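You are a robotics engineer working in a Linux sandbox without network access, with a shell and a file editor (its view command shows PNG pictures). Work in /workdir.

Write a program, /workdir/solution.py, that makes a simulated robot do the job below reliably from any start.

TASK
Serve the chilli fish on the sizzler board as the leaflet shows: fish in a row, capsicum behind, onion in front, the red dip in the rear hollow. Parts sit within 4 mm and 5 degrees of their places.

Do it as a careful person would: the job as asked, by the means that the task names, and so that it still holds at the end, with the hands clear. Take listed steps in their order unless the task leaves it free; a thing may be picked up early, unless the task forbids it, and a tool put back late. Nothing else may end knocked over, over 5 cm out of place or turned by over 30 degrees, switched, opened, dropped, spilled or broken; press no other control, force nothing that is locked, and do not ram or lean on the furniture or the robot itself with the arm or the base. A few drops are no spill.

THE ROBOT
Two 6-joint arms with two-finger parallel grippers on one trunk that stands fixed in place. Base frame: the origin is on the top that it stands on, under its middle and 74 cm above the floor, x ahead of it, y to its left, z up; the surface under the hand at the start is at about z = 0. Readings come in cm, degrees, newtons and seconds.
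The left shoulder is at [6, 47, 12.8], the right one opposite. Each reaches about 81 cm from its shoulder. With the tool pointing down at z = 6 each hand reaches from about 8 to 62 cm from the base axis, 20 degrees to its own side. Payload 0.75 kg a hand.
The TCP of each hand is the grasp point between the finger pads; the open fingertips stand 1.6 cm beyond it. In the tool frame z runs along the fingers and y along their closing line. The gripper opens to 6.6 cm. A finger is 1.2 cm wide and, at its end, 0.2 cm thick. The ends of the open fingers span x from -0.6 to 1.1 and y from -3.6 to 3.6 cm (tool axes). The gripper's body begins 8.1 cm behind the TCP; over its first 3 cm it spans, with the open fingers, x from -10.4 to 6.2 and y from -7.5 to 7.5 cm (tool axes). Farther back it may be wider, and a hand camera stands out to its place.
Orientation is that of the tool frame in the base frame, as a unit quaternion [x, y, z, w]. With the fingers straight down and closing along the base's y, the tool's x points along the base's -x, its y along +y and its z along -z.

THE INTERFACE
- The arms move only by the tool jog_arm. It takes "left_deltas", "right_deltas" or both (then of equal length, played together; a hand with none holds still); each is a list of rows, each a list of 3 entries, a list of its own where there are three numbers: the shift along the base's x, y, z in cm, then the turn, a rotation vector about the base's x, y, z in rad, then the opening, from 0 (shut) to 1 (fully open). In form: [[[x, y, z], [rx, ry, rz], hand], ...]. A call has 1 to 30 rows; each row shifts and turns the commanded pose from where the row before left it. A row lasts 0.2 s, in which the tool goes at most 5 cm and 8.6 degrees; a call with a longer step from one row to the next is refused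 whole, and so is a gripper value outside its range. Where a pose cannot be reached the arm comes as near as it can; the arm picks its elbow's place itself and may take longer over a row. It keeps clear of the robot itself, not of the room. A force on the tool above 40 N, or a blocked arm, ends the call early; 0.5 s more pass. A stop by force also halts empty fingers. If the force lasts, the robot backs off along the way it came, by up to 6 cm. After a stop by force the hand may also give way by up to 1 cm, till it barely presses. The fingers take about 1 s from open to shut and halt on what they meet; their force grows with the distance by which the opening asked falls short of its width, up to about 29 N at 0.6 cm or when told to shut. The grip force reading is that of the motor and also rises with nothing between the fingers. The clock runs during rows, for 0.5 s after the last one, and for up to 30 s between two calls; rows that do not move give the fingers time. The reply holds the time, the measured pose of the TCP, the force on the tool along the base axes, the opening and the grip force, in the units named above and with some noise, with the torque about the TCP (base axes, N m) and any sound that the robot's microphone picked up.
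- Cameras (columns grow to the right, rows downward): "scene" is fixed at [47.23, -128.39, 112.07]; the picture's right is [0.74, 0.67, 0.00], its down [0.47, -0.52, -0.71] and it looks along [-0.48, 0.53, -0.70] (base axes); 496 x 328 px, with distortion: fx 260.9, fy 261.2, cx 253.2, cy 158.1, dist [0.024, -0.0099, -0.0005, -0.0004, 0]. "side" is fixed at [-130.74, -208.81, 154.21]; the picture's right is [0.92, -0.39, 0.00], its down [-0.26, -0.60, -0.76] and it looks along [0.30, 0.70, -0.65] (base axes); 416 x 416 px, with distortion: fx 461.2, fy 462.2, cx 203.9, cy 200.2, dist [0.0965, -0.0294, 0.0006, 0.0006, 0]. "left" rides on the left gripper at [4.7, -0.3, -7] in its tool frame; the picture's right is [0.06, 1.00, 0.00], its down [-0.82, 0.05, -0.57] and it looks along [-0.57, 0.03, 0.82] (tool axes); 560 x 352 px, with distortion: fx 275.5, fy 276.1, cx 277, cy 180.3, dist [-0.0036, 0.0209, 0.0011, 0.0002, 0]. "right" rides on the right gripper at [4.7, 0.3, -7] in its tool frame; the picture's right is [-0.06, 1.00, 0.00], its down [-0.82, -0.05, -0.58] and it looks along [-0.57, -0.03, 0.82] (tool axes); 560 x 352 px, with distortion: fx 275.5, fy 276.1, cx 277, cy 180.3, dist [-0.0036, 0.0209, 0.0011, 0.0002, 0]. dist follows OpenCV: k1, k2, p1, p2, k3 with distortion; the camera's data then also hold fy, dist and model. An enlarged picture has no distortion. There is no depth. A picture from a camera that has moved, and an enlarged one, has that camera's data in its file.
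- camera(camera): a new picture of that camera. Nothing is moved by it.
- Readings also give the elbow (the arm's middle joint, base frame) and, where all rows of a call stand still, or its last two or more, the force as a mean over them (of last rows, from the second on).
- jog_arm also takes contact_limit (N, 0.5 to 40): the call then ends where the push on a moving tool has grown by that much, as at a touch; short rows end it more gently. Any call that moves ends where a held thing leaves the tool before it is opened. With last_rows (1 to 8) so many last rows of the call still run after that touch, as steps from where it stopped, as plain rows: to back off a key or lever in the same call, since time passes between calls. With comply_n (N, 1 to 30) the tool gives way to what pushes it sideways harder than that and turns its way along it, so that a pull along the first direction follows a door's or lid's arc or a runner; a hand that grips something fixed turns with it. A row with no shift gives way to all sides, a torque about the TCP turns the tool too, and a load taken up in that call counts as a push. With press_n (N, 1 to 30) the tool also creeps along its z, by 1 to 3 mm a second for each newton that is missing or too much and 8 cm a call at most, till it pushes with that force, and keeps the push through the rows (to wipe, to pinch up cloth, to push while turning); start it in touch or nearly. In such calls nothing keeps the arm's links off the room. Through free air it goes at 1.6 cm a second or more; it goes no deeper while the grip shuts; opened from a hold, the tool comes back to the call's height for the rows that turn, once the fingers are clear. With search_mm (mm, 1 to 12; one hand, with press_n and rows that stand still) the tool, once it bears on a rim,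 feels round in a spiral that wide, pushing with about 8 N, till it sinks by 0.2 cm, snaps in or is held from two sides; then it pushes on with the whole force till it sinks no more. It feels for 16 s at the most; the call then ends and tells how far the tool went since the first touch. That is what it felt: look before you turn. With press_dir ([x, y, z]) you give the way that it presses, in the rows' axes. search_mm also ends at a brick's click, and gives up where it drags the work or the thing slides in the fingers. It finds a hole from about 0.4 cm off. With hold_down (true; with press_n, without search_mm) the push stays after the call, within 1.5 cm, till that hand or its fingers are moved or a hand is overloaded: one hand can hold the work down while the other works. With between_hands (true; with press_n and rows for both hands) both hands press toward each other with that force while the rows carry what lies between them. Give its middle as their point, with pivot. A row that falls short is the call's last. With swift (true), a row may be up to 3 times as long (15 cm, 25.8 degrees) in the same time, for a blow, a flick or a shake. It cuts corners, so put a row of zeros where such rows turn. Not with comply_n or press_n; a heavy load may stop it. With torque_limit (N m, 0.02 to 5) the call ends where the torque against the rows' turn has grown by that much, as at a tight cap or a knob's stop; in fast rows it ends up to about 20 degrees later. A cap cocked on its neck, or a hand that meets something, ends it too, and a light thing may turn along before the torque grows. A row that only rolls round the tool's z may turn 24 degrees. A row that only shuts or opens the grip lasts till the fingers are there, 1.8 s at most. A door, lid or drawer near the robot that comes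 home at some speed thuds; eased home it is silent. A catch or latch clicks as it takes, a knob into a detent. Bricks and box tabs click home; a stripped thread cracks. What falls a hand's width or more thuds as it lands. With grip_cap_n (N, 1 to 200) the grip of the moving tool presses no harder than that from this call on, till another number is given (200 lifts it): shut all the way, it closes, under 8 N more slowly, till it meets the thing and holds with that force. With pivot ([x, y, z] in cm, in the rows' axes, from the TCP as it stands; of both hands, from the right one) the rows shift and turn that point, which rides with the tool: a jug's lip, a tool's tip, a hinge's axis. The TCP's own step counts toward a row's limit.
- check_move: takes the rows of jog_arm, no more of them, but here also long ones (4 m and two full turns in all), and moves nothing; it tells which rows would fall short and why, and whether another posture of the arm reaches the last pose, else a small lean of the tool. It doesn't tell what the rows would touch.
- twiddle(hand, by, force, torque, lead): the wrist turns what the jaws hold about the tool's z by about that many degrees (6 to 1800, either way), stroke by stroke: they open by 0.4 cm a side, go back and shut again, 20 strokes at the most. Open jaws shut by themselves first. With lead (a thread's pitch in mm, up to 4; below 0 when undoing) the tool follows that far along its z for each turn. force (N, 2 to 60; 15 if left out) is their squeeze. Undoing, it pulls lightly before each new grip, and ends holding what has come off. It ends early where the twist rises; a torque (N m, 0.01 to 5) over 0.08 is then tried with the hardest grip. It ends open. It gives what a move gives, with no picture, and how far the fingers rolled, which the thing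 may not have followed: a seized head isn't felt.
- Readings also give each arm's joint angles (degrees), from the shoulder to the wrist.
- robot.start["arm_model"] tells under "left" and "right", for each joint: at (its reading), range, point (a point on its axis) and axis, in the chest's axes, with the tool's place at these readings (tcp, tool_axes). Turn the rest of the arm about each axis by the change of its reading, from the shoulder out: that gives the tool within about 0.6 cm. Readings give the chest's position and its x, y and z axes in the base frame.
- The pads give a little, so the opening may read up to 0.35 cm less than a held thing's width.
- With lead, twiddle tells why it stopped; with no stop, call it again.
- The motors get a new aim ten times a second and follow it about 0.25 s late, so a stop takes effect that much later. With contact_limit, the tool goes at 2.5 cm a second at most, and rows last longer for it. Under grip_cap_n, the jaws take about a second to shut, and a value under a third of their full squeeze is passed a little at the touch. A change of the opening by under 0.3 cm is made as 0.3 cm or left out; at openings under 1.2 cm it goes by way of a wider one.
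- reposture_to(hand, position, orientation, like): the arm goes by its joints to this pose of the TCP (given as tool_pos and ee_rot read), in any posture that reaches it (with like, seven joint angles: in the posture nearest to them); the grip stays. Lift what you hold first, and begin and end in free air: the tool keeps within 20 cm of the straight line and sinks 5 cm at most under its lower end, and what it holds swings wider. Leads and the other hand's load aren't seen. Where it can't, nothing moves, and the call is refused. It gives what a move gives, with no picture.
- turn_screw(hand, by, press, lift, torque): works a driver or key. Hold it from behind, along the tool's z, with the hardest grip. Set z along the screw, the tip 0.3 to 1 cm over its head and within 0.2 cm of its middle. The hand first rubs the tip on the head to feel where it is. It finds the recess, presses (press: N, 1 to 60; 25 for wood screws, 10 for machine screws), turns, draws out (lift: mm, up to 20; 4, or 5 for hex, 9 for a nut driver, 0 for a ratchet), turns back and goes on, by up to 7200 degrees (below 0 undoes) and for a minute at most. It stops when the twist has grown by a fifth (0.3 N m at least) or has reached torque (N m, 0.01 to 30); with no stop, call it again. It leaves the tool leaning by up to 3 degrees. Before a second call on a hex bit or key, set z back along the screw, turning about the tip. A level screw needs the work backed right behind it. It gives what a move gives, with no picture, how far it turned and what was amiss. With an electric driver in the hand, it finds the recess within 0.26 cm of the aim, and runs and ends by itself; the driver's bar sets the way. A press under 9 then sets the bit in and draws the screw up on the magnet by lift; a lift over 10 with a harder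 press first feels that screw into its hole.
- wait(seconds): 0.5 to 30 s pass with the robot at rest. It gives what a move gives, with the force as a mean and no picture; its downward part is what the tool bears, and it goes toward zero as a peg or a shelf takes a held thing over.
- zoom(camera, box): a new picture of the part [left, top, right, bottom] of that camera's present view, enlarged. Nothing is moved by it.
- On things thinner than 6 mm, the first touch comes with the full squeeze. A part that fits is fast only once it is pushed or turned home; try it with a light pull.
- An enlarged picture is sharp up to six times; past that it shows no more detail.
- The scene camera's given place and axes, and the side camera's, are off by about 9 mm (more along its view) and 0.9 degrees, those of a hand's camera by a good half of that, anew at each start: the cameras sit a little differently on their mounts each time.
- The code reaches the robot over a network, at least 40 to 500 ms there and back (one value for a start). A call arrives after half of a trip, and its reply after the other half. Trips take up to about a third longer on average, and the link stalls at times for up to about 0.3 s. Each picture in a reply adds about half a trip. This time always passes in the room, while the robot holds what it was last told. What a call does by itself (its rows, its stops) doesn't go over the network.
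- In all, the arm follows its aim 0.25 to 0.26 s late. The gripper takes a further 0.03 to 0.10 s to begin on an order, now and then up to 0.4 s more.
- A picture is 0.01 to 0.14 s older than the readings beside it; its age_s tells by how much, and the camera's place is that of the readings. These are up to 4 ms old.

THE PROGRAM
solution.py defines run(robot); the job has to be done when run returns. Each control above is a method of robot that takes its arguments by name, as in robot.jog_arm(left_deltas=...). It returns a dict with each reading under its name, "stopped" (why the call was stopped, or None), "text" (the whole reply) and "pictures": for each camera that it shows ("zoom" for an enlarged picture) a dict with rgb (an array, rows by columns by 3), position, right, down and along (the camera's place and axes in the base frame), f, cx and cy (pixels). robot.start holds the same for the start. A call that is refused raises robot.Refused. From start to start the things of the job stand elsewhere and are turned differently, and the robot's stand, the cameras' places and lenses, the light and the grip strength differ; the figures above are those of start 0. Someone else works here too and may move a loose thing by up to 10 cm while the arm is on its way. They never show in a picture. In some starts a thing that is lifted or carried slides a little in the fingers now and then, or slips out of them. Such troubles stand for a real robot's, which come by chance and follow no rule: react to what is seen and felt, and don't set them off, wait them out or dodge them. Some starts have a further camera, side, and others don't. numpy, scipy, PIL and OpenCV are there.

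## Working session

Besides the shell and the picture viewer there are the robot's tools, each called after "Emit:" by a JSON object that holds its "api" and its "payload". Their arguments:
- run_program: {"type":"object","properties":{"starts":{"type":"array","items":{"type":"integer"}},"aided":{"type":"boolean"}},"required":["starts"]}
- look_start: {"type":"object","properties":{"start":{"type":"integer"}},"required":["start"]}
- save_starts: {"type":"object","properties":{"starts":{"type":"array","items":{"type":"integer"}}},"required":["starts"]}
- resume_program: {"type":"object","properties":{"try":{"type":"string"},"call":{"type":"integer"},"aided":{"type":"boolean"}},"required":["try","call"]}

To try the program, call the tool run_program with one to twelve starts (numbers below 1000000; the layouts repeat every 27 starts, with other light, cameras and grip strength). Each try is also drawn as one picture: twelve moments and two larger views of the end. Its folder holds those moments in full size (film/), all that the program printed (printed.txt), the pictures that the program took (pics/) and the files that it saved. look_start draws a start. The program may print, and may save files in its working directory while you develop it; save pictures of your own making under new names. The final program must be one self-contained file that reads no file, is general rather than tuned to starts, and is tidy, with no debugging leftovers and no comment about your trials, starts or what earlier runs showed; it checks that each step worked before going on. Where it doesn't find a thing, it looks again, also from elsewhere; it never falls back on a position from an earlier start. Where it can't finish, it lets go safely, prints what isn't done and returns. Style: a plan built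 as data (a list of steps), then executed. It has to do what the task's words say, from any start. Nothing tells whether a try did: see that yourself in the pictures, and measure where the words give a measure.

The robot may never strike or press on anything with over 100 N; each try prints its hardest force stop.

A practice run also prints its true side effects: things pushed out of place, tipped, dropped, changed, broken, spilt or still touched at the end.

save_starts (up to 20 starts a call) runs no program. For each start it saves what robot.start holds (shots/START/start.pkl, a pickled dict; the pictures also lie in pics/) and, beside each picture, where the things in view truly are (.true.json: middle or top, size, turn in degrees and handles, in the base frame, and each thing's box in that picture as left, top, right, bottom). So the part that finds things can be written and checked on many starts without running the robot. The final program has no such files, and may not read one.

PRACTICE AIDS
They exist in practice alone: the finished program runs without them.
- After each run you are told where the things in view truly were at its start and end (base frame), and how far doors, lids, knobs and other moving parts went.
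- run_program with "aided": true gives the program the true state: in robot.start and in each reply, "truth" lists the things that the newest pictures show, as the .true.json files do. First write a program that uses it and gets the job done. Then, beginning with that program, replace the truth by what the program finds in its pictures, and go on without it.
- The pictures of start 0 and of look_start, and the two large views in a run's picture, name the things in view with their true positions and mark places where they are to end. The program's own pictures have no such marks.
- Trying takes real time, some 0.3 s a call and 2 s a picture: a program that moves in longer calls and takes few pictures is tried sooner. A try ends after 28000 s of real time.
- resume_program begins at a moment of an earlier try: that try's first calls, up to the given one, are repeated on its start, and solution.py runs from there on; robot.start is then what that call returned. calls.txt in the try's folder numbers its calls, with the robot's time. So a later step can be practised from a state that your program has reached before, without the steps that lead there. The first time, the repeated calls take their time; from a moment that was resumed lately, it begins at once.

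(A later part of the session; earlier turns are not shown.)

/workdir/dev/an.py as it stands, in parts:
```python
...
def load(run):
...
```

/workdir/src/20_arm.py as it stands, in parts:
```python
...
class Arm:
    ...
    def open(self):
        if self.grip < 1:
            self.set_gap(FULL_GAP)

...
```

```bash
cd /workdir && cat src/55_kinds.py src/60_scene.py
```

```text
# ------------------------------------------------------------------ kinds of things and how to take them

TIP = np.array([0.3, 0.0, 1.6])

# How far a finger opens beyond a thing, how far it then keeps from others (below 0: it may ease them aside),
# and what that costs in a plan.
Room = collections.namedtuple("Room", "opening keep cost")
ROOMS = [Room(0.7, 0.35, 0.0), Room(0.45, 0.2, 0.6), Room(0.27, 0.1, 2.0),
         Room(0.2, 0.0, 7.0), Room(0.2, -0.1, 9.0), Room(0.2, -0.2, 11.0), Room(0.2, -0.3, 13.0)]

# Kinds whose colour is also found on another.
LOOKALIKES = [("spoon", "dish"), ("lime", "dish"), ("lime", "capsicum")]

Grip = collections.namedtuple("Grip", "tool pinch width cost")
Blot = collections.namedtuple("Blot", "colour length width z x")


def hand_cloud(gap, shut):
    """Points on the lower faces of the hand, and where its fingertips pass as they close from gap to shut."""
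    finger = [block(np.linspace(-0.3, 0.95, 4), (shut / 2, (shut + gap) / 4 + 0.1), [TIP[2]])]
    for rise in (0, 0.3, 0.6, 1.0, 1.5, 2.0, 2.7, 3.5, 5.0):
        xs = np.linspace(-0.3 - 0.37 * rise, 0.95 + 0.2 * rise, 4)
        finger += [block(xs, [gap / 2 + 0.2 + 0.43 * rise], [TIP[2] - rise]), block(xs[::3], [gap / 2], [TIP[2] - rise])]
    finger = np.vstack(finger)
    body = block(np.linspace(-10.4, 6.2, 6), np.linspace(-7.5, 7.5, 6), [-8.1])
    return np.vstack([finger, finger * [1, -1, 1], body, block((3, 6.5), (-2.5, 0, 2.5), [-6])])


def pinches(point, yaw, width, tips, cost=0.0, roll=0.0, leans=range(-30, 31, 10)):
    """Grips that close on a point of a thing, along its y turned by yaw and roll, from both sides and leaning.

    tips gives, for some heights of the fingertips over the thing's foot, what they cost in a plan.
    """
    grips = []
    for tip, extra in tips.items():
        pinch = np.r_[point[:2], max(point[2], tip + 0.25)]
        line = flat(*pinch, yaw) @ pose(rotation=turn([np.radians(roll), 0, 0]))
        for lean in leans:
            sine, cosine = np.sin(np.radians(lean)), np.cos(np.radians(lean))
            aside = 0.5 * sine
            depth = (pinch[2] - tip - abs(0.6 * sine) + aside * sine) / cosine
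            pad = TIP + [aside, 0, -depth]
            price = cost + extra + lean ** 2 / (200 if lean > 0 else 150 if roll else 400)
            grips += [Grip(line @ tool_pose((0, 0, 0), side, lean) @ pose(-pad), pinch, width, price) for side in (0, 180)]
    return grips


def layers(points, heights):
    """The outlines of a rounded body, each with the height that it reaches."""
    hulls = [cv2.convexHull(np.float32(points[points[:, 2] >= low, :2]))[:, 0] for low in (0, *heights[:-1])]
    return [at_height(hull, high) for hull, high in zip(hulls, heights)]


class Kind:
    """What is known of a kind of thing.

    shape is its outline, afar another that a survey may show better, and blot the patch of colour that it is
    found by. levels are its tops and hollows, later ones drawn over earlier ones. bears tells whether others
    stand on it, and turns in how many ways it looks the same. A kind that may tumble has a body, which is its
    shape from all sides, and lies, the turns from which the search for its pose begins. A kind that is seated
    in a hollow may brush the hollow's edge with the fingers, is rubbed to and fro till it sinks in, and is
    let go from a small drop. sway is by how many degrees it may sag in the fingers.
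    """

    def __init__(self, name, count, shape, blot, levels, grips=(), force=5, bears=False, turns=1, body=None, lies=(),
                 afar=None, brush=0.0, rubs=(), drop=0.0, sway=0):
        self.name, self.count, self.shape, self.blot, self.levels = name, count, shape, blot, levels
        self.grips, self.force, self.bears, self.turns, self.afar = grips, force, bears, turns, afar
        self.body, self.lies, self.brush, self.rubs, self.drop, self.sway = body, lies, brush, rubs, drop, sway
        self.cloud = np.vstack([*levels, *(level * [0.85, 0.85, 0] for level in levels)])
        self.middle = np.array([blot.x, 0, blot.z])
        self.hands = [np.array([place(grip.tool, hand_cloud(opening(grip, room), grip.width)) for grip in grips])
                      for room in ROOMS]

    def may_lie_on(self, other):
        if other.name == self.name or (self.name, other.name) in LOOKALIKES:
            return False
        return other.bears or bool(self.lies and other.lies is PIECE_LIES)


class Tumbled(Kind):
    """A thing that has come to lie at a pose in its level frame. It is taken where its kind's first grip pinches it."""

    def __init__(self, kind, lie):
        grip = kind.grips[0]
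        self.lie, self.points = lie, place(lie, kind.cloud if kind.turns > 1 else kind.body.points)
        pinch, top, leans = place(lie, grip.pinch), self.points[:, 2].max(), range(-45, 40, 10)
        tips = {max(pinch[2] - 0.7, 0.3): 0, max(pinch[2] - 0.3, 0.5): 0.8}
        ends = pinches(pinch, 90, grip.width - 0.1, tips, 30 * max(abs(lie[2, 0]) - 0.25, 0), leans=leans)
        sides = pinches(self.points.mean(0), 0, np.ptp(self.points[:, 1]), tips, 3.0)
        super().__init__(kind.name, 0, Posed(kind.body, lie), kind.blot._replace(z=place(lie, kind.middle)[2]),
                         layers(self.points, (top - 0.6, top - 0.3, top)), ends + sides, kind.force)

    def righted(self, most):
        """Its pose over a floor when it is rolled toward upright, by so many degrees at the most."""
        roll = np.clip(np.arctan2(self.lie[1, 2], self.lie[2, 2]), *np.radians([-most, most]))
        frame = pose(rotation=turn([roll, 0, 0])) @ pose(-self.middle)
        return moved(frame, (0.1 - place(frame, self.points)[:, 2].min()) * UP)


def opening(grip, room):
    return min(grip.width + 2 * room.opening, FULL_GAP)


def lies(sides, tilts):
    """Turns by some rolls and pitches, each way round."""
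    return [flat(yaw=side) @ pose(rotation=turn(np.radians([*tilt, 0]))) for side in sides for tilt in tilts]


LEVEL_LIES = [flat(), flat(z=1.6)]
PIECE_LIES = lies((0, 180), [(roll, 0) for roll in range(0, 360, 45)] + [(0, 35), (0, -35)])


def chunk(name, colour, fringe):
    skin = Skin(chunk_arch(), colour, fringe)
    corners = pinches((0, 1.0, 0.8), 90, 3.8, {0.25: 0, 0.45: 1.0}, 1.2)
    flanks = pinches((0, 0.35, 0.8), 90, 3.65, {0.25: 0}, 0.2, leans=(-10, 0, 10))
    across = pinches((0, 0, 1.4), 0, 2.45, {0.5: 0, 0.85: 0.3, 1.1: 0.8, 1.35: 2.5})
    return Kind(name, 2, skin, Blot("is " + name, 3.3, 2.2, 1.2, 0), layers(skin.points, (1.1, 1.4, 1.7)),
                flanks + corners + across, body=chunk_body("is " + name), lies=PIECE_LIES)


def fish():
    skin, tips = Fish(), {0.4: 0, 0.65: 0.3, 1.0: 0.8, 1.45: 4.0}
    lengthwise = [pinches((0, y, 1.3), 90, 4.55, tips, cost) for y, cost in ((0.35, 0), (0, 0.6), (0.7, 0.7))]
    across = [pinches((x, 0.08, 1.3), 0, 3.3, tips, cost) for x, cost in ((0, 0.2), (-0.6, 0.8), (0.6, 0.8))]
    return Kind("fish", 5, skin, Blot("is fish", 4.2, 3.0, 1.2, 0), layers(skin.points, (1.6, 1.9, 2.2, 2.45)),
                sum(lengthwise + across, []), body=skin, lies=PIECE_LIES)


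def lime():
    rim = Patch(circle(1.985), 2.15, "pith", 0.25)
    return Kind("lime", 1, rim, Blot("is lime", 3.9, 3.9, 2.0, 0), [at_height(circle(2.03), 2.2)],
                pinches((0, 0, 1.9), 0, 4.05, {1.1: 0, 1.5: 1.0}), turns=24, body=rim,
                lies=LEVEL_LIES + lies((0, 90, 180, 270), [(28, 0)]), afar=Patch(circle(1.625), 2.15, "flesh", 0.25))


def spoon():
    """Its handle is taken a little off the middle, so that one finger fits a narrow gap beside it."""
    handle = [pinches((x, y, 0.9), 0, 1.4, {0.4: 0, 0.75: 2.5}, cost)
              for x, cost in ((2.3, 0), (3.8, 1.0)) for y in (-0.2, 0.2)]
    neck = pinches((-0.7, 0, 0.7), 0, 0.75, {0.45: 0}, 2.0)
    levels = [at_height(rounded_box(6, 0.75, 0.3) + [-2, 0], 1.2), at_height(circle(1.0) * [2.7, 1.9] + [-6.7, 0], 1.2),
              at_height(rounded_box(8.7, 1.35, 0.2) + [5.03, 0], 1.42)]
    return Kind("spoon", 1, Spoon(), Blot("is handle", 8.6, 1.6, 1.0, 5.03), levels, sum(handle, neck),
                force=15, sway=10)


def dip(name, shape):
    return Kind(name + " dip", 1, shape, Blot("is " + name, 4.8, 4.8, 2.7, 0), [at_height(circle(2.8), 3.4)],
                pinches((0, 0, 3.3), 0, 5.6, {2.2: 0}), force=10, turns=24, body=shape, lies=LEVEL_LIES)


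# The hollows of the board, as x, y, z and yaw in its frame.
DISH_SEAT = (-4.5, 2.6, 1.4, 0)
SPOON_SEAT = (-4.8, -7.8, 1.4, 0)
HOLLOWS = {"chilli dip": (13.8, 6.8, 1.4, 0), "soy dip": (13.8, -0.2, 1.4, 0), "lime": (13.8, -7.0, 1.4, 0)}

KINDS = {kind.name: kind for kind in [
    Kind("board", 1, BOARD_SHAPE, Blot("is wood", 36.6, 22, 2.0, 0),
         [at_height(rounded_box(36.6, 22, 1.3), 2.0), place(flat(*DISH_SEAT), at_height(rounded_box(22.8, 13.9, 1.5), 0)),
          place(flat(*SPOON_SEAT), at_height(rounded_box(20, 4.4, 1), 0)),
          *(place(flat(*seat), at_height(circle(radius), 0)) for seat, radius in zip(HOLLOWS.values(), (2.3, 2.3, 1.8)))],
         bears=True, turns=2),
    Kind("tray", 2, Patch(rounded_box(24, 30, 1.6), 1.3, "pale"), Blot("is tray", 24, 30, 1.0, 0),
         [at_height(rounded_box(24, 30, 1.6), 1.3), at_height(rounded_box(23.3, 29.3, 1.3), 0.4)], bears=True, turns=2),
    Kind("dish", 1, Leaf(LEAF_EDGE, 0.45, "leaf"), Blot("is leaf", 18.8, 10.2, 0.45, 0),
         [at_height(rounded_box(26.6, 4.4, 0.5), 2.0), at_height(rounded_box(23.4, 14.5, 2), 2.0),
          at_height(rounded_box(21.7, 12.8, 1.4), 0.45)],
         [grip for wall in (1, -1) for roll, cost in ((18, 0), (10, 3), (2, 7))
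          for grip in pinches((0, 6.75 * wall, 1.3), 0, 0.7, {0.55: 0}, cost, -roll * wall, range(-35, 36, 5))],
         force=200, bears=True, brush=0.45, rubs=[(0, 0), (0, -0.45), (0, 0.4)], drop=0.25, sway=27),
    dip("chilli", Dip(2.62, "bright red", -0.45)),
    dip("soy", Dip(2.79, "dark", 0.2)),
    chunk("capsicum", "green", -0.5),
    chunk("onion", "purple", -0.3),
    fish(),
    lime(),
    spoon(),
]}


# ------------------------------------------------------------------ the table and what is on it

class Thing:
    def __init__(self, kind, frame):
        self.kind, self.frame = kind, frame

    def upright(self):
        return not isinstance(self.kind, Tumbled)

    def cloud(self):
        return place(self.frame, self.kind.cloud)

    def levels(self):
        return [place(self.frame, level) for level in self.kind.levels]

    def outside(self, spot):
        """How far a spot lies outside of the thing, seen from above; below 0 within it."""
        hull = cv2.convexHull(np.float32(self.cloud()[:, :2]))
        return -cv2.pointPolygonTest(hull, (float(spot[0]), float(spot[1])), True)


class Relief:
    """A map of heights, from the levels of some bodies."""
    cell, corner, size = 0.1, np.array([0.0, -80.0]), (800, 1600)

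    def __init__(self, bodies):
        self.maps = {0: np.zeros(self.size, np.float32)}
        for levels in bodies:
            layer = np.zeros(self.size, np.float32)
            for level in levels:
                corners = np.int32((level[:, :2] - self.corner) / self.cell * 16)[:, ::-1]
                cv2.fillConvexPoly(layer, np.ascontiguousarray(corners), float(level[:, 2].max()), shift=4)
            np.maximum(self.maps[0], layer, out=self.maps[0])

    def top(self, points, keep=0):
        """The greatest height within keep cm of points; the least if keep is below 0."""
        if keep not in self.maps:
            spread = cv2.dilate if keep > 0 else cv2.erode
            self.maps[keep] = spread(self.maps[0], disc(2 * round(abs(keep) / self.cell) + 1))
        cells = np.clip(np.rint((points[..., :2] - self.corner) / self.cell), 0, np.array(self.size) - 1).astype(int)
        return self.maps[keep][cells[..., 0], cells[..., 1]]


def cloth_levels(views):
    """The outline of the napkin, as something to keep the fingers off."""
    overhead = Overhead(views, "is cloth", 0.5)
    labels, count = ndimage.label(ndimage.binary_opening(closed(np.float32(overhead.value)) > 0.5, iterations=5))
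    sizes = np.bincount(labels.ravel())[1:]
    if count == 0 or sizes.max() * overhead.cell ** 2 < 80:
        return []
    return [at_height(cv2.convexHull(np.float32(overhead.grid[labels == sizes.argmax() + 1][:, :2]))[:, 0], 0.9)]


class Scene:
    """The things on the table as last seen, all standing level at the height of what is under them.

    With tumbled, a patch of the right colour counts as a thing even if the upright outline does not fit it.
    """

    def __init__(self, views, before=None, tumbled=False):
        self.things, self.fixtures = [], before.fixtures if before else []
        for kind in KINDS.values():
            self.find(kind, views, before.all(kind.name) if before else [])
            if self.all("board") and not self.fixtures:
                shoulders = [at_height(circle(11) + arm.shoulder[:2], 1.1) for arm in {view.arm for view in views}]
                self.fixtures = [shoulders, self.leaflet_levels(), cloth_levels(views)]
        for kind in KINDS.values():
            if tumbled and kind.lies and kind.name in self.missing():
                self.add(kind, [(score, patch) for patch, score in self.patches(kind, views, 0.12)])

    def all(self, name):
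        return [thing for thing in self.things if thing.kind.name == name]

    def one(self, name):
        if not self.all(name):
            raise Trouble("the %s is not to be seen" % name)
        return self.all(name)[0]

    def missing(self):
        return [name for name, kind in KINDS.items() if len(self.all(name)) < kind.count]

    def leaflet_levels(self):
        """The leaflet leans back behind the board: steps that keep the hands out of that space."""
        x, y = self.one("board").frame[:2, 3]
        return [at_height(rounded_box(40, 44, 1) + [x + 36 + 0.72 * z, y], z + 1) for z in range(26)]

    def relief(self, without=None):
        return Relief(self.fixtures + [thing.levels() for thing in self.things if thing is not without])

    def bearers(self, kind):
        """The things that one of a kind may stand on."""
        return [thing for thing in self.things if thing.kind.bears and thing.kind is not kind and kind.grips]

    def bearer_of(self, thing):
        """What a thing stands on, or else the bearer nearest to it."""
        spot = place(thing.frame, thing.kind.middle)
        return min(self.bearers(thing.kind), key=lambda bearer: (max(bearer.outside(spot), 0), -bearer.frame[2, 3]))

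    def standing(self, kind, frame):
        """A pose set level on what lies under it."""
        spread = block((-0.25, 0, 0.25), (-0.25, 0, 0.25), [0]) * [kind.blot.length, kind.blot.width, 0]
        foot = place(frame, kind.middle + spread)
        result = levelled(frame, kind.middle)
        result[2, 3] = np.median(Relief([thing.levels() for thing in self.bearers(kind)]).top(foot))
        return result

    def in_front(self, thing):
        """The clouds of the things that may hide some of a thing."""
        return [other.cloud() for other in self.things
                if other is not thing and other.kind.grips and not (other.kind.bears and thing.kind.grips)]

    def patches(self, kind, views, least, besides=None):
        """The free patches that have a kind's colour and size, each with its score of at least so much."""
        blot, found = kind.blot, []
        floor = Relief([thing.levels() for thing in self.bearers(kind)]).top(Overhead.grid)
        overhead = Overhead(views, blot.colour, ndimage.median_filter(floor, 7) + blot.z)
        if kind.grips:
            green = kind.name in ("dish", "lime", "capsicum")
            overhead.value[Relief(self.fixtures).top(overhead.grid, 0.8) > (0 if green else 1)] = 0
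            sweeps = [[0] if kind.turns > 2 else range(0, 180, 5 if blot.length > 6 else 20)]
        else:
            sweeps = [range(-135, -45, 3), range(-45, 45, 3)]
        for yaws in sweeps:
            found += [(frame, score) for frame, score in overhead.find(blot.length, blot.width, yaws, kind.count + 8)
                      if score > least and not self.taken(kind, frame, besides)][:kind.count + 1]
        return found

    def find(self, kind, views, earlier):
        """Adds the things of a kind that the views show: where they last were, or else where their colour is."""
        fits = [self.refine(kind, thing.frame, views) for thing in earlier]
        candidates = [(found.share ** 2, found.frame) for found in fits if found.share > 0.5]
        note("keep", kind.name, np.array([found.share for found in fits]))  #DBG
        if sum(found.share > 0.7 for found in fits) < kind.count:
            for patch, score in self.patches(kind, views, 0.3):
                found = self.settle(kind, patch, views)
                note("find", kind.name, "%.2f" % score, patch[:2, 3], "%.2f" % found.share)  #DBG
                if found.share > 0.45:
                    candidates.append((score * found.share, found.frame))
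        self.add(kind, candidates)

    def add(self, kind, candidates):
        """Adds the things of a kind that are still missing, at the free poses with the best scores."""
        for _, frame in sorted(candidates, key=lambda candidate: -candidate[0]):
            if kind.name in self.missing() and not self.taken(kind, frame @ flat(kind.blot.x)):
                self.things.append(Thing(kind, self.standing(kind, frame)))

    def taken(self, kind, patch, besides=None):
        """Whether a patch of colour belongs to a fixture or to a thing already found."""
        spot = patch[:3, 3]
        if self.fixtures and Relief(self.fixtures).top(spot) > 1:
            return True
        rivals = [thing for thing in self.things if thing is not besides and not kind.may_lie_on(thing.kind)]
        return any(thing.outside(spot) < 0.3 for thing in rivals)

    def refine(self, kind, frame, views):
        """Fits a kind's outline near a pose, in the views that show that place best."""
        chosen = nearest(views, place(frame, kind.middle), 3 if kind.grips else 10)
        sigma, others, fits = (1, 1, 0.1, 0.005, 0.005, 0.3), self.in_front(Thing(kind, frame)), []
        for shape in filter(None, (kind.afar, kind.shape)):
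            rough = fit(shape, chosen, self.standing(kind, frame), sigma, 1.0, others, kind.middle)
            fits.append(fit(shape, chosen, self.standing(kind, rough.frame), sigma, 0.5, others, kind.middle))
        return best(fits, 0.8)

    def settle(self, kind, patch, views):
        """Fits a kind's outline, either way round, to a patch of its colour."""
        fits = [self.refine(kind, patch @ flat(yaw=side) @ flat(-kind.blot.x), views)
                for side in ((0, 180) if kind.turns == 1 else (0,))]
        if kind.name == "spoon":
            return max(fits, key=lambda found: edge_strength(
                BOWL_SHAPE, nearest(views, place(found.frame, BOWL_SHAPE.points.mean(0))), found.frame))
        return max(fits, key=lambda found: found.share)

    def examine(self, thing, views):
        """Finds, from some close views, how a thing lies that may have tumbled."""
        kind, fits = thing.kind, []
        patches = [patch for patch, _ in self.patches(kind, views, 0.12, thing) if apart(patch, thing.frame) < 4]
        if not patches:
            raise Trouble("the %s is not where it was" % kind.name)
        others = [other.cloud() for other in self.things if other.kind.turns > 2 and other is not thing]
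        for lie in kind.lies:
            frame = self.standing(kind, patches[0]) @ pose(kind.middle) @ lie @ pose(-kind.middle)
            for reach in (1.0, 0.5):
                found = fit(kind.body, views, frame, (0.8, 0.8, 0.6, 0.3, 0.3, 0.3), reach, others, kind.middle)
                frame = found.frame
            fits.append(found)
        found = max(fits, key=lambda found: found.share + 0.03 * (tilt_of(found.frame) < 12))
        note("   examine", kind.name, "best %.2f tilt %d" % (found.share, tilt_of(found.frame)), "upright %.2f" % max([0] + [f.share for f in fits if tilt_of(f.frame) < 12]), found.frame[:3, 3], truly(views[-1], thing, found.frame))  #DBG
        if found.share < 0.5:
            raise Trouble("it cannot be made out how the %s lies" % kind.name)
        axis = found.frame[:3, 0] if kind.turns == 1 else np.cross(UP, found.frame[:3, 2])
        level = flat(*place(found.frame, kind.middle), np.degrees(np.arctan2(axis[1], axis[0])))
        thing.frame = self.standing(kind, level)
        lie = inverse(thing.frame) @ found.frame
        if tilt_of(lie) > 12 or lie[2, 3] > 0.7:
            thing.kind = Tumbled(kind, lie)

    def align(self, view, bearer, spot):
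        """Corrects the arm's drift so that, round a spot, a bearer shows where it is known to stand. Gives the doubt."""
        pivot = place(inverse(bearer.frame), spot)
        sigma, others = (0.3, 0.3, 0.15, 0.01, 0.01, 0.01), self.in_front(bearer)
        reaches = (0.8, 0.3, 1.5) if bearer.kind.name == "board" else (0.8, 0.3)
        found = best((fit(bearer.kind.shape, [view], bearer.frame, sigma, reach, others, pivot) for reach in reaches), 0.7)
        note("   align", bearer.kind.name, "%.2f %d %.2f" % found[1:], offset(bearer.frame @ pose(pivot), found.frame @ pose(pivot)) * [1, 1, 1, 57, 57, 57])  #DBG
        if bearer.kind.name == "tray":
            if found.count < 40 or np.linalg.norm(place(found.frame, pivot) - spot) > 0.6:
                return np.inf
        elif found.share < 0.4 and found.count > 30:
            raise Trouble("the %s is not where it was" % bearer.kind.name)
        if found.share < 0.55:
            return np.inf
        view.arm.drift = bearer.frame @ inverse(found.frame) @ view.arm.drift
        view.update()
        return found.doubt

    def sight(self, thing, view, enough=-1, reach=0.7):
        """Fits a standing thing in a view where it was last seen; if not enough of it fits, a little to any side."""
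        kind, others = thing.kind, self.in_front(thing)
        sigma = (0.6, 0.6, 0.12, 0.01, 0.01, 0.2 if kind.turns == 1 else 0.001)
        shifts = at_height(np.r_[[[0, 0]], circle(0.9, 6)[:6]], 0)
        return best((fit(kind.shape, [view], moved(thing.frame, shift), sigma, reach, others, kind.middle)
                     for shift in shifts), enough)


def nearest(views, spot, count=3):
    """The views that show a spot from nearest and most steeply."""
    def merit(view):
        ring = spot + at_height(circle(2.5, 8), 0)
        return view.sees(ring).mean() ** 2 * unit(view.eye - spot)[2] ** 3 / np.linalg.norm(view.eye - spot)
    return sorted(views, key=merit)[-count:]
```

```bash
cd /workdir && sed -n 468,505p runs/027_start1081/notes.txt | cut -c1-220; sed -n 588,605p runs/027_start1081/notes.txt | cut -c1-200; ls runs/027_start1081/pics | tail -40; cat src/40_shapes.py | sed -n 1,214p
```

```text
   align board 0.98 51 0.11 [-0.11 -0.15  0.03 -0.05  0.05  0.25]
   measure chilli dip 0.99 51 0.01 [25.87 -5.79  1.97] -121.8 
CHECK chilli dip 1 15.09 -30.0 t=1034 
LEG right [0.  0.  3.3] 5.60 tip 2.20 lean 0 cost 5.0 [25.87 -5.75] -> [ 40.   -11.03   1.4 ] -91 tilt 0
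   align dish 0.99 41 0.10 [ 0.18  0.    0.03  0.09 -0.13 -0.23]
   align board 0.95 38 0.07 [-0.12 -0.13  0.03 -0.06 -0.03 -0.04]
   home chilli dip 0.97 51 0.03 [25.92 -5.72  1.88] -121.8 
   align dish 0.99 28 0.11 [0.02 0.11 0.01 0.03 0.06 0.04]
   align board 0.60 13 0.30 [-0.11  0.    0.    0.    0.02  0.04]
   home chilli dip 0.93 51 0.03 [25.94 -5.83  1.89] -121.8 
   align dish 0.98 23 0.13 [ 0.03  0.07  0.02  0.04 -0.   -0.03]
   align board 0.55 11 0.30 [-0.11  0.    0.    0.    0.02  0.07]
   home chilli dip 0.92 50 0.03 [25.83 -5.83  1.9 ] -121.8 
  at Room(opening=0.7, keep=0.35, cost=0.0) [-0.01  0.07  0.02  0.    0.   -0.  ] [-0.3  0.6  0.6]
  shut 5.35 5.60 9.30
   feel 0.97 44 0.03 [ 0.08  0.01  0.08  0.3  -0.49  0.  ] tilt 0.5 gap 5.33 
   feel 0.90 43 0.03 [0.06 0.03 0.11 0.35 0.88 0.  ] tilt 1.0 gap 5.33 
   align dish 0.50 10 0.17 [ 0.02  0.16  0.04  0.08 -0.03 -0.13]
   align board 0.99 54 0.05 [ 0.14  0.07  0.04 -0.03  0.08  0.19]
  put [ 0.25  0.17 -4.18 -0.3  -0.08  0.52] 0.00
   feel 0.92 43 0.03 [0.08 0.03 0.11 0.3  1.06 0.  ] tilt 0.9 gap 5.33 
   align dish 0.44 9 0.19 [-0.05  0.09  0.03  0.1  -0.01 -0.05]
   align board 0.97 46 0.06 [ 0.   -0.01  0.01 -0.01 -0.01  0.  ]
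  put [-0.06 -0.03 -4.18 -0.22 -0.01  0.14] 0.00
   feel 1.03 46 0.03 [ 0.09  0.1  -0.06  1.27 -0.25 -0.  ] tilt 1.0 gap 5.33 
   align dish 0.49 10 0.19 [-0.08  0.1   0.04  0.12 -0.   -0.09]
   align board 0.98 44 0.07 [-0.03  0.01  0.01 -0.02 -0.02 -0.03]
  put [-0.07 -0.12 -0.75  0.23 -0.04 -0.33] 0.00
  set [ 0.03 -0.14 -0.05 -0.67  0.01  0.11] [2.7 4.7 4.5] drop 0.00
   align dish 0.93 19 0.10 [ 0.04  0.16  0.01  0.05 -0.05 -0.  ]
   align board 0.99 50 0.05 [ 0.05 -0.17  0.02 -0.02 -0.02  0.06]
   measure chilli dip 0.98 51 0.01 [ 39.92 -11.1    1.34] -91.8 
CHECK chilli dip 2 0.11 -0.0 t=1072 
   align tray 0.97 161 0.03 [ 0.18 -0.02 -0.08  0.2  -0.28  0.09]
   measure spoon 0.94 50 0.04 [ 43.03 -39.65   0.36] -179.4 
CHECK spoon 0 50.62 -87.6 t=1076 
LEG right [ 2.3 -0.2  0.9] 1.40 tip 0.50 lean -10 cost 5.6 [ 43.03 -39.65] -> [25.99  8.02  1.4 ] -91 tilt 0
   home spoon 0.95 31 0.08 [ 42.89 -39.56   0.33] -179.8 
   measure soy dip 0.96 51 0.01 [ 32.98 -10.88   1.35] 88.2 
   align dish 0.69 14 0.13 [ 0.15  0.05  0.03  0.07 -0.08 -0.07]
   align board 0.97 40 0.08 [ 0.01 -0.13 -0.01 -0.    0.04  0.1 ]
   measure soy dip 0.97 51 0.01 [ 32.87 -10.86   1.32] 88.2 
CHECK soy dip 0 0.12 180.0 t=1218 
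   align dish 0.00 0 0.30 [0. 0. 0. 0. 0. 0.]
   align board 0.96 57 0.07 [-0.04  0.06 -0.    0.03  0.03  0.02]
   measure chilli dip 0.99 51 0.01 [ 39.93 -11.06   1.38] -91.8 
CHECK chilli dip 0 0.08 -0.0 t=1222 
   align dish 0.99 42 0.08 [ 0.14  0.04  0.02  0.03 -0.02 -0.08]
   align board 0.98 84 0.06 [-0.12  0.01  0.03  0.13  0.09 -0.03]
   measure spoon 0.85 86 0.03 [26.01  7.85  1.48] -92.3 
CHECK spoon 0 0.17 -0.5 t=1229 
   align dish 0.41 10 0.13 [ 0.08  0.28  0.06  0.17 -0.11  0.07]
   align board 0.98 53 0.07 [ 0.    0.08 -0.    0.05  0.09  0.32]
   measure lime 0.99 50 0.01 [ 26.18 -10.63   1.42] 88.2 
CHECK lime 0 0.04 -180.0 t=1237 
FINAL di fi fi fi fi fi ca ca on on so ch sp li t=1243 spent 19 cpu 96
704_left.json
704_left.png
707_left.json
707_left.png
709_left.json
709_left.png
712_left.json
712_left.png
720_left.json
720_left.png
723_left.json
723_left.png
725_left.json
725_left.png
727_left.json
727_left.png
730_left.json
730_left.png
732_left.json
732_left.png
734_left.json
734_left.png
736_left.json
736_left.png
738_left.json
738_left.png
740_left.json
740_left.png
742_left.json
742_left.png
747_right.json
747_right.png
749_right.json
749_right.png
751_right.json
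751_right.png
754_left.json
754_left.png
757_right.json
757_right.png
# ------------------------------------------------------------------ shapes

def table(text, columns):
    return np.array(text.split(), float).reshape(-1, columns) / 100


def circle(radius, count=48):
    angles = np.linspace(0, 2 * np.pi, count + 1)
    return radius * np.c_[np.cos(angles), np.sin(angles)]


def resample(polygon, spacing):
    """Evenly spaced points round a polygon, and their tangents."""
    loop = np.vstack([polygon, polygon[:1]])
    way = np.r_[0, np.cumsum(np.linalg.norm(np.diff(loop, axis=0), axis=1))]
    marks = np.arange(spacing / 2, way[-1], spacing)
    before, points, after = (np.transpose([np.interp((marks + shift) % way[-1], way, axis) for axis in loop.T])
                             for shift in (-0.1, 0, 0.1))
    return points, unit(after - before)


def rounded_box(length, width, radius):
    arcs = [circle(radius, 32)[8 * k:8 * k + 9] + [x * (length / 2 - radius), y * (width / 2 - radius)]
            for k, (x, y) in enumerate(((1, 1), (-1, 1), (-1, -1), (1, -1)))]
    return np.vstack(arcs)


def block(x, y, z):
    return np.stack(np.meshgrid(x, y, z), -1).reshape(-1, 3).astype(float)


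def toward_eye(points, eye, z):
    """Where the lines from points to the eye pass the level z."""
    return points + (eye - points) * ((z - points[:, 2:]) / (eye[2] - points[:, 2:]))


class Shape:
    """The look of a thing, in a frame whose origin lies under the thing's middle.

    outline() tells what a view should show of its edge: points of the shape, and their outward normals in
    the picture. Its fringe is by how many pixels its colour reaches beyond that edge.
    """
    colour, fringe = None, 0.0

    def colour_at(self, frame):
        return self.colour


class Patch(Shape):
    """A level patch of one colour."""

    def __init__(self, polygon, z, colour, spacing=0.5, fringe=0.0):
        points, tangents = resample(polygon, spacing)
        self.points, self.tangents = at_height(points, z), at_height(tangents, 0)
        self.colour, self.fringe = colour, fringe

    def shown(self, eye):
        return self.points, self.tangents

    def outline(self, view, frame):
        points, tangents = self.shown(place(inverse(frame), view.eye))
        return points, view.normals(place(frame, points), tangents @ frame[:3, :3].T)


class Slab(Patch):
    """An upright slab: of a side that faces the camera, the lower edge bounds it."""

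    def shown(self, eye):
        facing = ((eye - self.points) * np.cross(self.tangents, UP)).sum(1) > 0
        return self.points * np.where(facing[:, None], [1, 1, 0], 1), self.tangents


class Leaf(Patch):
    """The cabbage leaf, as far as the dish's wall lets it show."""

    def shown(self, eye):
        clear = (np.abs(toward_eye(self.points, eye, 2.0)[:, :2]) < [11.0, 6.6]).all(1)
        return self.points[clear], self.tangents[clear]


class Dip(Patch):
    """The surface of a dip, as far as it shows through the mouth of its glass."""
    radius, level, top = 2.43, 2.5, 3.4

    def __init__(self, mouth, colour, fringe):
        super().__init__(circle(self.radius), self.level, colour, 0.3, fringe)
        self.mouth, self.rim = mouth, Patch(circle(mouth), self.top, colour, 0.3)

    def shown(self, eye):
        far = np.hypot(*toward_eye(self.points, eye, self.top)[:, :2].T) < self.mouth
        near = np.hypot(*toward_eye(self.rim.points, eye, self.level)[:, :2].T) < self.radius
        return np.r_[self.points[far], self.rim.points[near]], np.r_[self.tangents[far], self.rim.tangents[near]]


class Skin(Shape):
    """A curved surface of one colour: a grid whose rows run anticlockwise and follow each other upward."""

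    def __init__(self, grid, colour, fringe):
        self.points, self.colour, self.fringe = np.reshape(grid, (-1, 3)), colour, fringe
        index = np.arange(len(self.points)).reshape(np.shape(grid)[:2])
        self.faces = np.stack([index[:-1, :-1], index[:-1, 1:], index[1:, 1:], index[1:, :-1]], -1).reshape(-1, 4)

    def outline(self, view, frame):
        pixels, count = np.clip(view.project(place(frame, self.points)), -2000, 2000), len(self.points)
        first, second = (pixels[self.faces[:, k + 2]] - pixels[self.faces[:, k]] for k in (0, 1))
        faces = self.faces[first[:, 0] * second[:, 1] < first[:, 1] * second[:, 0]]
        mask = np.zeros(view.size[::-1], np.uint8)
        for corners in np.int32(np.round(pixels * 16))[faces]:
            cv2.fillConvexPoly(mask, corners, 1, shift=4)
        start, end = faces.ravel(), np.roll(faces, -1, 1).ravel()
        along = pixels[end] - pixels[start]
        normals = unit(along @ [[0, 1], [-1, 0]])
        keep = ~np.isin(start * count + end, end * count + start) & (np.linalg.norm(along, axis=1) > 0.5)
        keep &= sample(mask, (pixels[start] + pixels[end]) / 2 + 2 * normals, 0) == 0
        return (self.points[start[keep]] + self.points[end[keep]]) / 2, normals[keep]


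# A fish piece's radii as shares of an ellipsoid's: 40 round each of 8 latitudes.
FISH_RADII = table("""
    113 120 123 132 138 130 122 120 117 111 104 102 100 101 104 109 115 117 115 114
    111 115 118 114 117 120 121 116 106 109 115 113 114 120 134 132 120 114 110 106
     97 107 112 114 128 125 116 112 104  98  95  95  92  95  98 100 101 101 100 100
     97  97  97 100 104 105 106 104  98  95  98 100 104 117 125 120 113 105 100  96
     87  92  99 101 105 105 100  98  92  90  90  91  91  93  93  93  97  98  97  94
     89  88  88  90  94  99  98  99  91  88  90  93  97 120 123 106 103  99  93  90
     86  86  92  96  98  97  94  95  92  93  93  96  93  92  94  95  98 100  99 102
     96  90  91  89  98 106 104 103  96  90  92  93  95  99 104 101  95  93  91  87
     87  89  94 100 102 100 100 102 102 102  99  98  91  97 100 101 104 116 113 104
    102  94  94  93 100 114 118 114 108  96  98 100 104 106 103 102  98  95  92  87
     95 102 108 111 109 110 115 120 113 108 107 104  96 100 102 104 110 114 121 119
    103 100  99  99 101 107 110 110 110 104  99 102 109 113 111 105 102 100  98  96
    111 113 115 120 122 126 125 121 115 108 102  99  97 101 105 108 113 118 123 121
    111 109 107 106 104 102 103 103 105 106 102  99 102 107 109 107 109 109 109 110
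    105 106 107 108 109 110 110 109 107 104 102 100  98  99 101 103 105 107 110 109
    106 104 103 102 101 100 100 101 102 102 101 100 101 102 103 102 103 104 104 105
""", 40)

LEAF_EDGE = table("""
     927 -309   918 -192   940 -117   974   83   984  205   959  244   891  303   884  323   882  373   869  394
     847  407   737  427   716  447   690  490   646  510   465  507   315  534   160  544  -176  540  -292  525
    -431  494  -638  497  -667  487  -731  441  -860  427  -885  417  -899  398  -894  306  -942  243  -956  198
    -890 -172  -898 -209  -927 -272  -932 -307  -911 -341  -845 -383  -828 -447  -802 -470  -755 -478  -633 -471
    -595 -478  -518 -509  -463 -517  -152 -497   177 -504   406 -532   488 -533   545 -520   627 -486   731 -479
     776 -469   798 -448   804 -390   812 -376   900 -338
""", 2)


class Fish(Skin):
    """A fish piece. On the board its colour has to be told from the wood's."""

    def __init__(self):
        latitudes = np.radians([-90, -54, -42, -28, -12, 4, 19, 33, 48, 66, 90])
        radii = np.r_[np.outer([1.0, 1.22], np.ones(40)), FISH_RADII, np.full((1, 40), 0.95)]
        radii = np.pad(radii, ((0, 0), (0, 1)), "wrap")
        sphere = np.array([at_height(circle(np.cos(angle), 40), np.sin(angle)) for angle in latitudes])
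        super().__init__(sphere * radii[..., None] * [2.3, 1.55, 1.22] + [0.01, 0.04, 1.22], "red", -1.0)

    def colour_at(self, frame):
        return "crimson" if 1.95 < frame[2, 3] < 2.3 else "red"


CHUNK_CORNERS = np.array([[-1.23, -0.93], [1.21, -1.23], [-1.905, 0.99], [1.905, 1.23]])


def chunk_arch(length=1.0, top=1.705, fall=0.885):
    """The skin of a vegetable chunk arches over its four corners."""
    narrow, wide = (np.linspace(*ends, 13) for ends in (CHUNK_CORNERS[:2], CHUNK_CORNERS[2:]))
    arch = top - fall * np.linspace(-1, 1, 13) ** 2
    return np.array([at_height(row * [length, 1], arch) for row in np.linspace(narrow, wide, 8)])


def chunk_body(colour):
    """A whole chunk: a tube of skin and inner face, shut at both ends."""
    skin, inner = chunk_arch(), chunk_arch(0.87, 1.0, 0.83)
    skin, inner = (np.r_[(skin + inner)[:1] / 2, face, (skin + inner)[-1:] / 2] for face in (skin, inner))
    return Skin(np.hstack([skin, inner[:, ::-1], skin[:, :1]]), colour, 0.0)


class Posed(Shape):
    """A shape at some pose in its frame."""

    def __init__(self, shape, lie):
        self.shape, self.lie, self.colour, self.fringe = shape, lie, shape.colour, shape.fringe

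    def outline(self, view, frame):
        points, normals = self.shape.outline(view, frame @ self.lie)
        return place(self.lie, points), normals


class Spoon(Shape):
    """Its handle stands out on a pale ground. On the board its sides mirror the wood, and the bowl stands out."""
    colour, fringe = "steel", 0.5

    def __init__(self):
        square = resample(np.array([[-20, -4], [20, -4], [20, 4], [-20, 4]]), 2)[0] / [20, 4]
        square = np.vstack([square, square[:1]])
        profile = (0.08, 0), (0, 0.2), (0, 1.22), (0.15, 1.42), (0.665, 1.42)
        self.handle = Skin([at_height(square * [4.335 - inset, 0.665 - inset] + [5.035, 0], z) for inset, z in profile],
                           self.colour, self.fringe)
        self.top = Patch(rounded_box(8.65, 1.23, 0.2) + [4.96, 0], 1.25, self.colour, 0.4)
        self.bowl = Patch(circle(1.0)[3:-3] * [2.8, 2.0] + [-6.63, 0], 1.2, self.colour, 0.4)

    def colour_at(self, frame):
        return "grey" if frame[2, 3] > 0.9 else "steel"

    def outline(self, view, frame):
        parts = (self.top, self.bowl) if self.colour_at(frame) == "grey" else (self.handle,)
        return [np.vstack(rows) for rows in zip(*(part.outline(view, frame) for part in parts))]


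BOARD_SHAPE = Slab(rounded_box(36.6, 22.0, 1.3), 2.0, "wood")
BOWL_SHAPE = Patch(circle(1.0) * [2.7, 1.9] + [-6.7, 0], 1.0, "light")
```

View /workdir/runs/027_start1081/film.png

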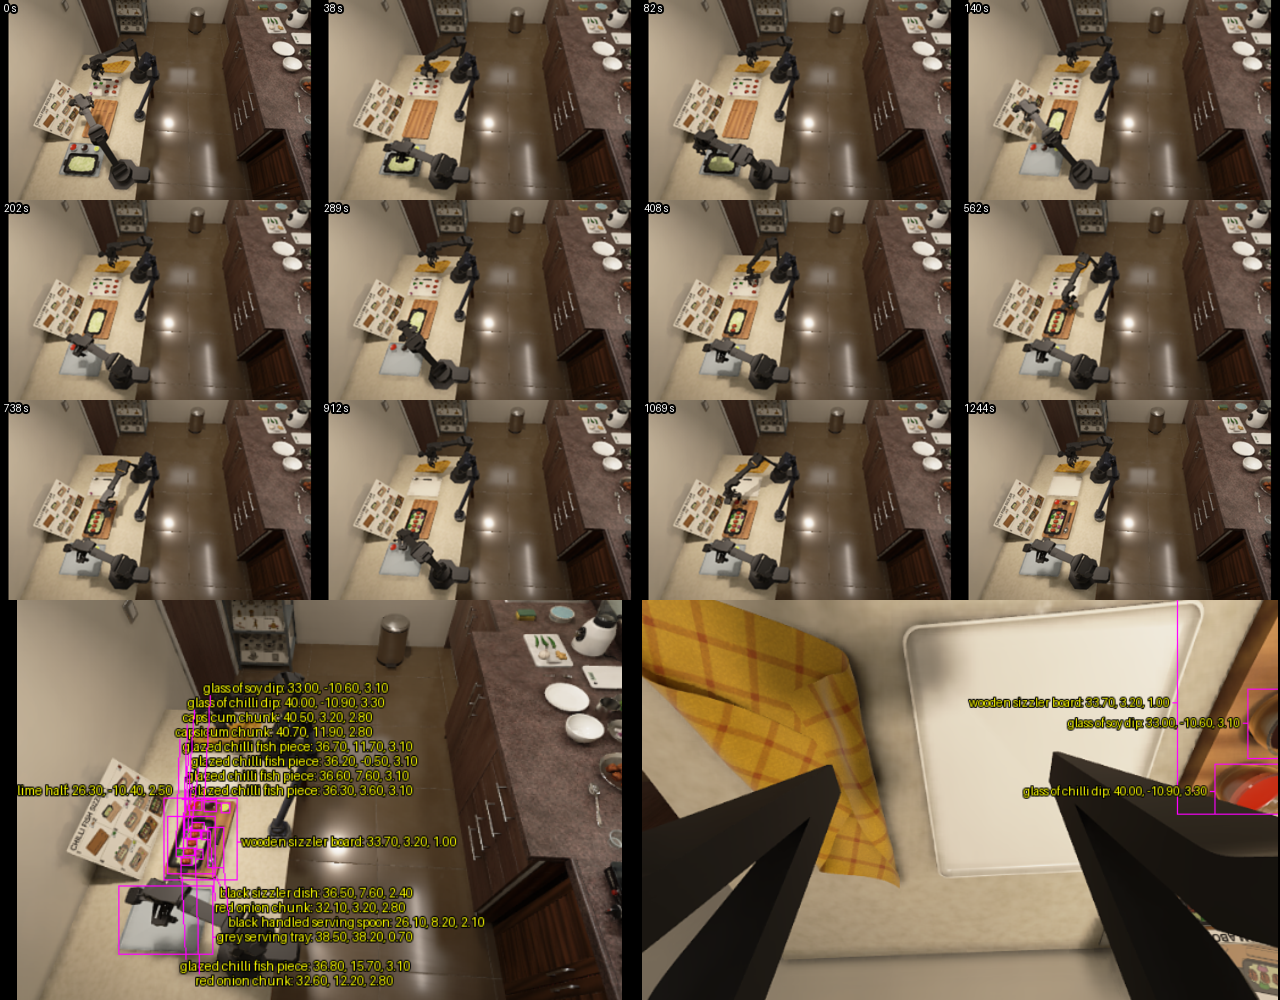

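```bash
cd /workdir && python3 - <<'EOF'
import pickle,numpy as np
F=pickle.load(open('runs/027_start1081/fits.pkl','rb'))
for f in F:
    if f['kind'] in('chilli dip',) and f['i']>560: print(f['i'],f['kind'],f['trace'] is not None,np.round(f['found'][0][:3,3],2),np.round(f['found'][1:],2))
EOF
grep -n camera runs/027_start1081/calls.txt | tail -45 | cut -c1-100 | head -50; ls runs/027_start1081/pics | grep png | tail -45 | tr '\n' ' '; cat dev/sm.py; cat src/45_sight.py
```

```text
563 chilli dip True [47.92 30.13  2.29] [9.2e-01 5.1e+01 3.0e-02]
566 chilli dip True [25.54 -5.82  4.19] [9.1e-01 5.1e+01 3.0e-02]
568 chilli dip True [25.39 -6.12  4.23] [9.0e-01 5.1e+01 3.0e-02]
571 chilli dip True [25.57 -6.05  2.86] [9.0e-01 5.1e+01 3.0e-02]
578 chilli dip False [25.87 -5.71  1.99] [9.6e-01 5.1e+01 1.0e-02]
581 chilli dip False [25.87 -5.79  1.97] [9.9e-01 5.1e+01 1.0e-02]
583 chilli dip False [25.92 -5.72  1.88] [9.7e-01 5.1e+01 3.0e-02]
587 chilli dip False [25.94 -5.83  1.89] [9.3e-01 5.1e+01 3.0e-02]
589 chilli dip False [25.83 -5.83  1.9 ] [9.2e-01 5.0e+01 3.0e-02]
593 chilli dip True [26.   -5.81  4.05] [9.7e-01 4.4e+01 3.0e-02]
596 chilli dip True [ 39.84 -11.14   5.64] [9.0e-01 4.3e+01 3.0e-02]
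598 chilli dip True [ 39.99 -11.05   5.61] [9.2e-01 4.3e+01 3.0e-02]
600 chilli dip True [ 40.06 -10.91   2.17] [1.03e+00 4.60e+01 3.00e-02]
606 chilli dip False [ 39.92 -11.1    1.34] [9.8e-01 5.1e+01 1.0e-02]
689 chilli dip False [ 40.27 -11.01   1.41] [ 0.75 31.    0.06]
691 chilli dip False [ 40.09 -11.11   1.34] [ 0.63 32.    0.06]
693 chilli dip False [ 39.93 -11.06   1.38] [9.9e-01 5.1e+01 1.0e-02]
568:568 1011.0 s camera
571:571 1014.8 s camera
578:578 1025.3 s camera
581:581 1034.2 s camera
583:583 1040.2 s camera
587:587 1045.5 s camera
589:589 1047.8 s camera
593:593 1053.8 s camera
596:596 1057.4 s camera
598:598 1059.4 s camera
600:600 1062.1 s camera
606:606 1072.5 s camera
608:608 1076.4 s camera
610:610 1082.0 s camera
614:614 1090.2 s camera
616:616 1092.5 s camera
620:620 1098.8 s camera
622:622 1104.2 s camera
624:624 1106.1 s camera
627:627 1110.4 s camera
634:634 1126.2 s camera
636:636 1129.4 s camera
638:638 1132.4 s camera
641:641 1136.9 s camera
643:643 1139.1 s camera
647:647 1145.0 s camera
650:650 1150.9 s camera
652:652 1152.8 s camera
655:655 1156.3 s camera
663:663 1167.7 s camera
666:666 1178.3 s camera
668:668 1182.2 s camera
670:670 1183.9 s camera
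672:672 1186.8 s camera
674:674 1189.3 s camera
676:676 1191.8 s camera
678:678 1194.3 s camera
680:680 1196.4 s camera
682:682 1198.6 s camera
684:684 1200.8 s camera
689:689 1214.5 s camera
691:691 1218.4 s camera
693:693 1222.3 s camera
696:696 1229.9 s camera
699:699 1237.3 s camera
622_left.png 626_left.png 633_left.png 636_right.png 638_right.png 642_right.png 644_right.png 648_right.png 651_right.png 653_right.png 655_right.png 662_right.png 664_right.png 666_right.png 670_right.png 672_right.png 676_right.png 678_right.png 680_right.png 683_right.png 691_left.png 693_left.png 695_left.png 698_left.png 700_left.png 704_left.png 707_left.png 709_left.png 712_left.png 720_left.png 723_left.png 725_left.png 727_left.png 730_left.png 732_left.png 734_left.png 736_left.png 738_left.png 740_left.png 742_left.png 747_right.png 749_right.png 751_right.png 754_left.png 757_right.png """sm.py PREFIX start:idx ... [-c colour]"""
from show import *
a=sys.argv[2:];col=None;cols=None;sc=1
if '-c' in a: i=a.index('-c');col=a[i+1];del a[i:i+2]
if '-n' in a: i=a.index('-n');cols=int(a[i+1]);del a[i:i+2]
I=[];c={}
for x in a:
    n,ids=x.split(':');run=glob.glob('runs/%s_start%s'%(sys.argv[1],n))[0]
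    if n not in c: c={n:views_of(run)}
    log,arms,F=c[n]
    for i in map(int,ids.split(',')):
        if any(f['i']==i for f in F): I.append(overlay(log,arms,F,i,1,col))
        else: I.append(img(mkview(log[i],arms)))
cols=cols or (2 if len(I)<5 else 3);grid(I,cols,sc=min(1,1400/560/cols))
# ------------------------------------------------------------------ finding and measuring

Match = collections.namedtuple("Match", "points normals pixels expected")
Fit = collections.namedtuple("Fit", "frame share count doubt")


def match_outline(shape, colour, frame, view, reach, blocked=None):
    """Pairs the outline of a shape at a pose with the edges of a colour that a view shows near it."""
    points, normals = shape.outline(view, frame)
    visible, found, pixels = find_edges(view, view.colour(colour), place(frame, points), normals, reach, blocked)
    return Match(points[found], normals[found], pixels[found], visible.sum())


def cover(view, clouds):
    """The pixels behind the fingers and behind other things, which are given as convex clouds of points."""
    mask = np.zeros(view.hidden.shape, np.uint8)
    for cloud in clouds:
        if view.local(cloud)[:, 2].mean() > 2:
            cv2.fillConvexPoly(mask, cv2.convexHull(np.int32(np.clip(view.project(cloud), -20000, 20000))), 1)
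    return np.maximum(view.hidden, cv2.dilate(mask, np.ones((5, 5), np.uint8)))


def fit(shape, views, guess, sigma, reach=0.5, others=(), pivot=(0, 0, 0)):
    """The pose at which a shape's outline lies on the edges in some views, within reach cm of a guess.

    sigma tells how far the guess may be off at the shape's pivot: three shifts and three turns (rad).
    The result also tells what share of the outline in view fits, how many of its points are in view,
    and by how many cm a pixel's error could move the pivot sideways.
    """
    frame, about, fringe, colour = guess, pose(pivot), shape.fringe, shape.colour_at(guess)
    scales = [view.focal / np.linalg.norm(view.eye - place(guess, pivot)) for view in views]
    covers = [cover(view, others) for view in views]
    for width in (reach, reach, reach / 2, min(reach / 3, 0.2), 0.12):
        reaches = [max(3, round(width * scale)) for scale in scales]
        matches = [match_outline(shape, colour, frame, *sight) for sight in zip(views, reaches, covers)]
        for _ in range(2):
            blocks, errors = [], []
            for view, match in zip(views, matches):
                points = place(frame, match.points)
                slope = view.slope(points, match.normals)
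                blocks.append(np.c_[slope, np.cross(points - place(frame, pivot), slope), np.ones(len(points))])
                errors.append(((view.project(points) - match.pixels) * match.normals).sum(1) + fringe)
            errors = np.concatenate(errors)
            prior = np.r_[offset(guess @ about, frame @ about), fringe - shape.fringe]
            step = robust_step(np.vstack(blocks), errors, max(reaches) / 3, prior, [*sigma, 0.4])
            frame, fringe = shifted(frame @ about, step[:6]) @ inverse(about), fringe + step[6]
    fitting = np.exp(-0.5 * (errors / max(1.3, 0.06 * max(scales))) ** 2)
    jacobian = np.vstack(blocks) * fitting[:, None]
    spread = np.linalg.inv(jacobian.T @ jacobian + np.diag(np.r_[sigma, 0.4] ** -2))[:2, :2]
    count = sum(match.expected for match in matches)
    return Fit(frame, fitting.sum() / max(count, 20), count, np.linalg.norm(spread, 2) ** 0.5)


def best(fits, enough):
    """Goes through fits till the share is enough. A later one is preferred only if it is clearly better."""
    found = None
    for other in fits:
        if found is None or other.share > found.share + 0.07:
            found = other
        if found.share > enough:
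            break
    return found


class Trace(Shape):
    """The outline of a thing just as one view showed it. It holds for later views from the same side."""

    def __init__(self, shape, view, frame, others):
        self.colour = shape.colour_at(frame)
        match = match_outline(shape, self.colour, frame, view, 4, cover(view, others))
        rays = at_height((match.pixels - view.centre) / view.focal, 1)
        self.points = place(inverse(frame) @ view.frame, rays * view.local(place(frame, match.points))[:, 2:])
        self.normals = match.normals

    def outline(self, view, frame):
        return self.points, self.normals


def edge_strength(shape, views, frame):
    """How clearly an outline shows as an edge, whether the inside is the darker or the lighter."""
    strengths = [0.0]
    for view in views:
        points, normals = shape.outline(view, frame)
        points = place(frame, points)
        steps = np.arange(-4, 4.1)[:, None] * view.focal / np.linalg.norm(view.eye - frame[:3, 3]) / 12
        lines = view.project(points)[:, None] + steps * normals[:, None]
        strengths += list(np.abs(np.diff(sample(view.colour(shape.colour), lines))).max(1)[view.sees(points)])
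    return np.percentile(strengths, 35)


class Overhead:
    """A map of one colour seen from above, pieced together from views."""
    cell = 0.4
    grid = np.stack(np.broadcast_arrays(*np.meshgrid(np.arange(8, 62, cell), np.arange(-72, 76, cell)), 0.0), -1)

    def __init__(self, views, colour, heights):
        points = self.grid + np.asarray(heights)[..., None] * UP
        total, self.seen = np.zeros(points.shape[:2]), np.zeros(points.shape[:2])
        for view in views:
            pixels = view.project(points)
            steep = np.clip(unit(view.eye - points)[..., 2] - 0.45, 0, 1)
            weight = (sample(view.hidden, pixels, 1) < 0.5) * steep ** 4
            total += weight * sample(view.colour(colour), pixels)
            self.seen += weight
        self.value = total / (self.seen + 1e-12)

    def find(self, length, width, yaws, count, border=1.1):
        """The level poses at which the colour best fills a box and not its border, each with its score up to 1."""
        votes = np.float32(np.where(self.seen > 1e-7, 2 * self.value - 1, 0 if length > 15 else -1))
        half = int((np.hypot(length, width) / 2 + border) / self.cell) + 2
        grid = np.stack(np.meshgrid(*[np.arange(-half, half + 1) * self.cell] * 2), -1)
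        radius, scores = min(length / 2, width / 2, 2.5), []
        for yaw in yaws:
            local = np.abs(grid @ flat(yaw=yaw)[:2, :2]) - [length / 2 - radius, width / 2 - radius]
            beyond = np.linalg.norm(np.maximum(local, 0), axis=-1) + np.minimum(local.max(-1), 0) - radius
            inside, outside = (beyond < 0) & (beyond > -3), (beyond > border / 3) & (beyond < border * 4 / 3)
            kernel = np.float32(inside / inside.sum() - outside / outside.sum()) / 2
            scores.append(cv2.filter2D(votes, -1, kernel, borderType=cv2.BORDER_CONSTANT))
        best, turns, found = np.max(scores, 0), np.argmax(scores, 0), []
        for _ in range(count):
            spot = np.unravel_index(best.argmax(), best.shape)
            found.append((flat(*self.grid[spot][:2], 0, yaws[turns[spot]]), best[spot]))
            best[np.linalg.norm(self.grid - self.grid[spot], axis=-1) < max(2.6, length / 2)] = -1
        return found
```

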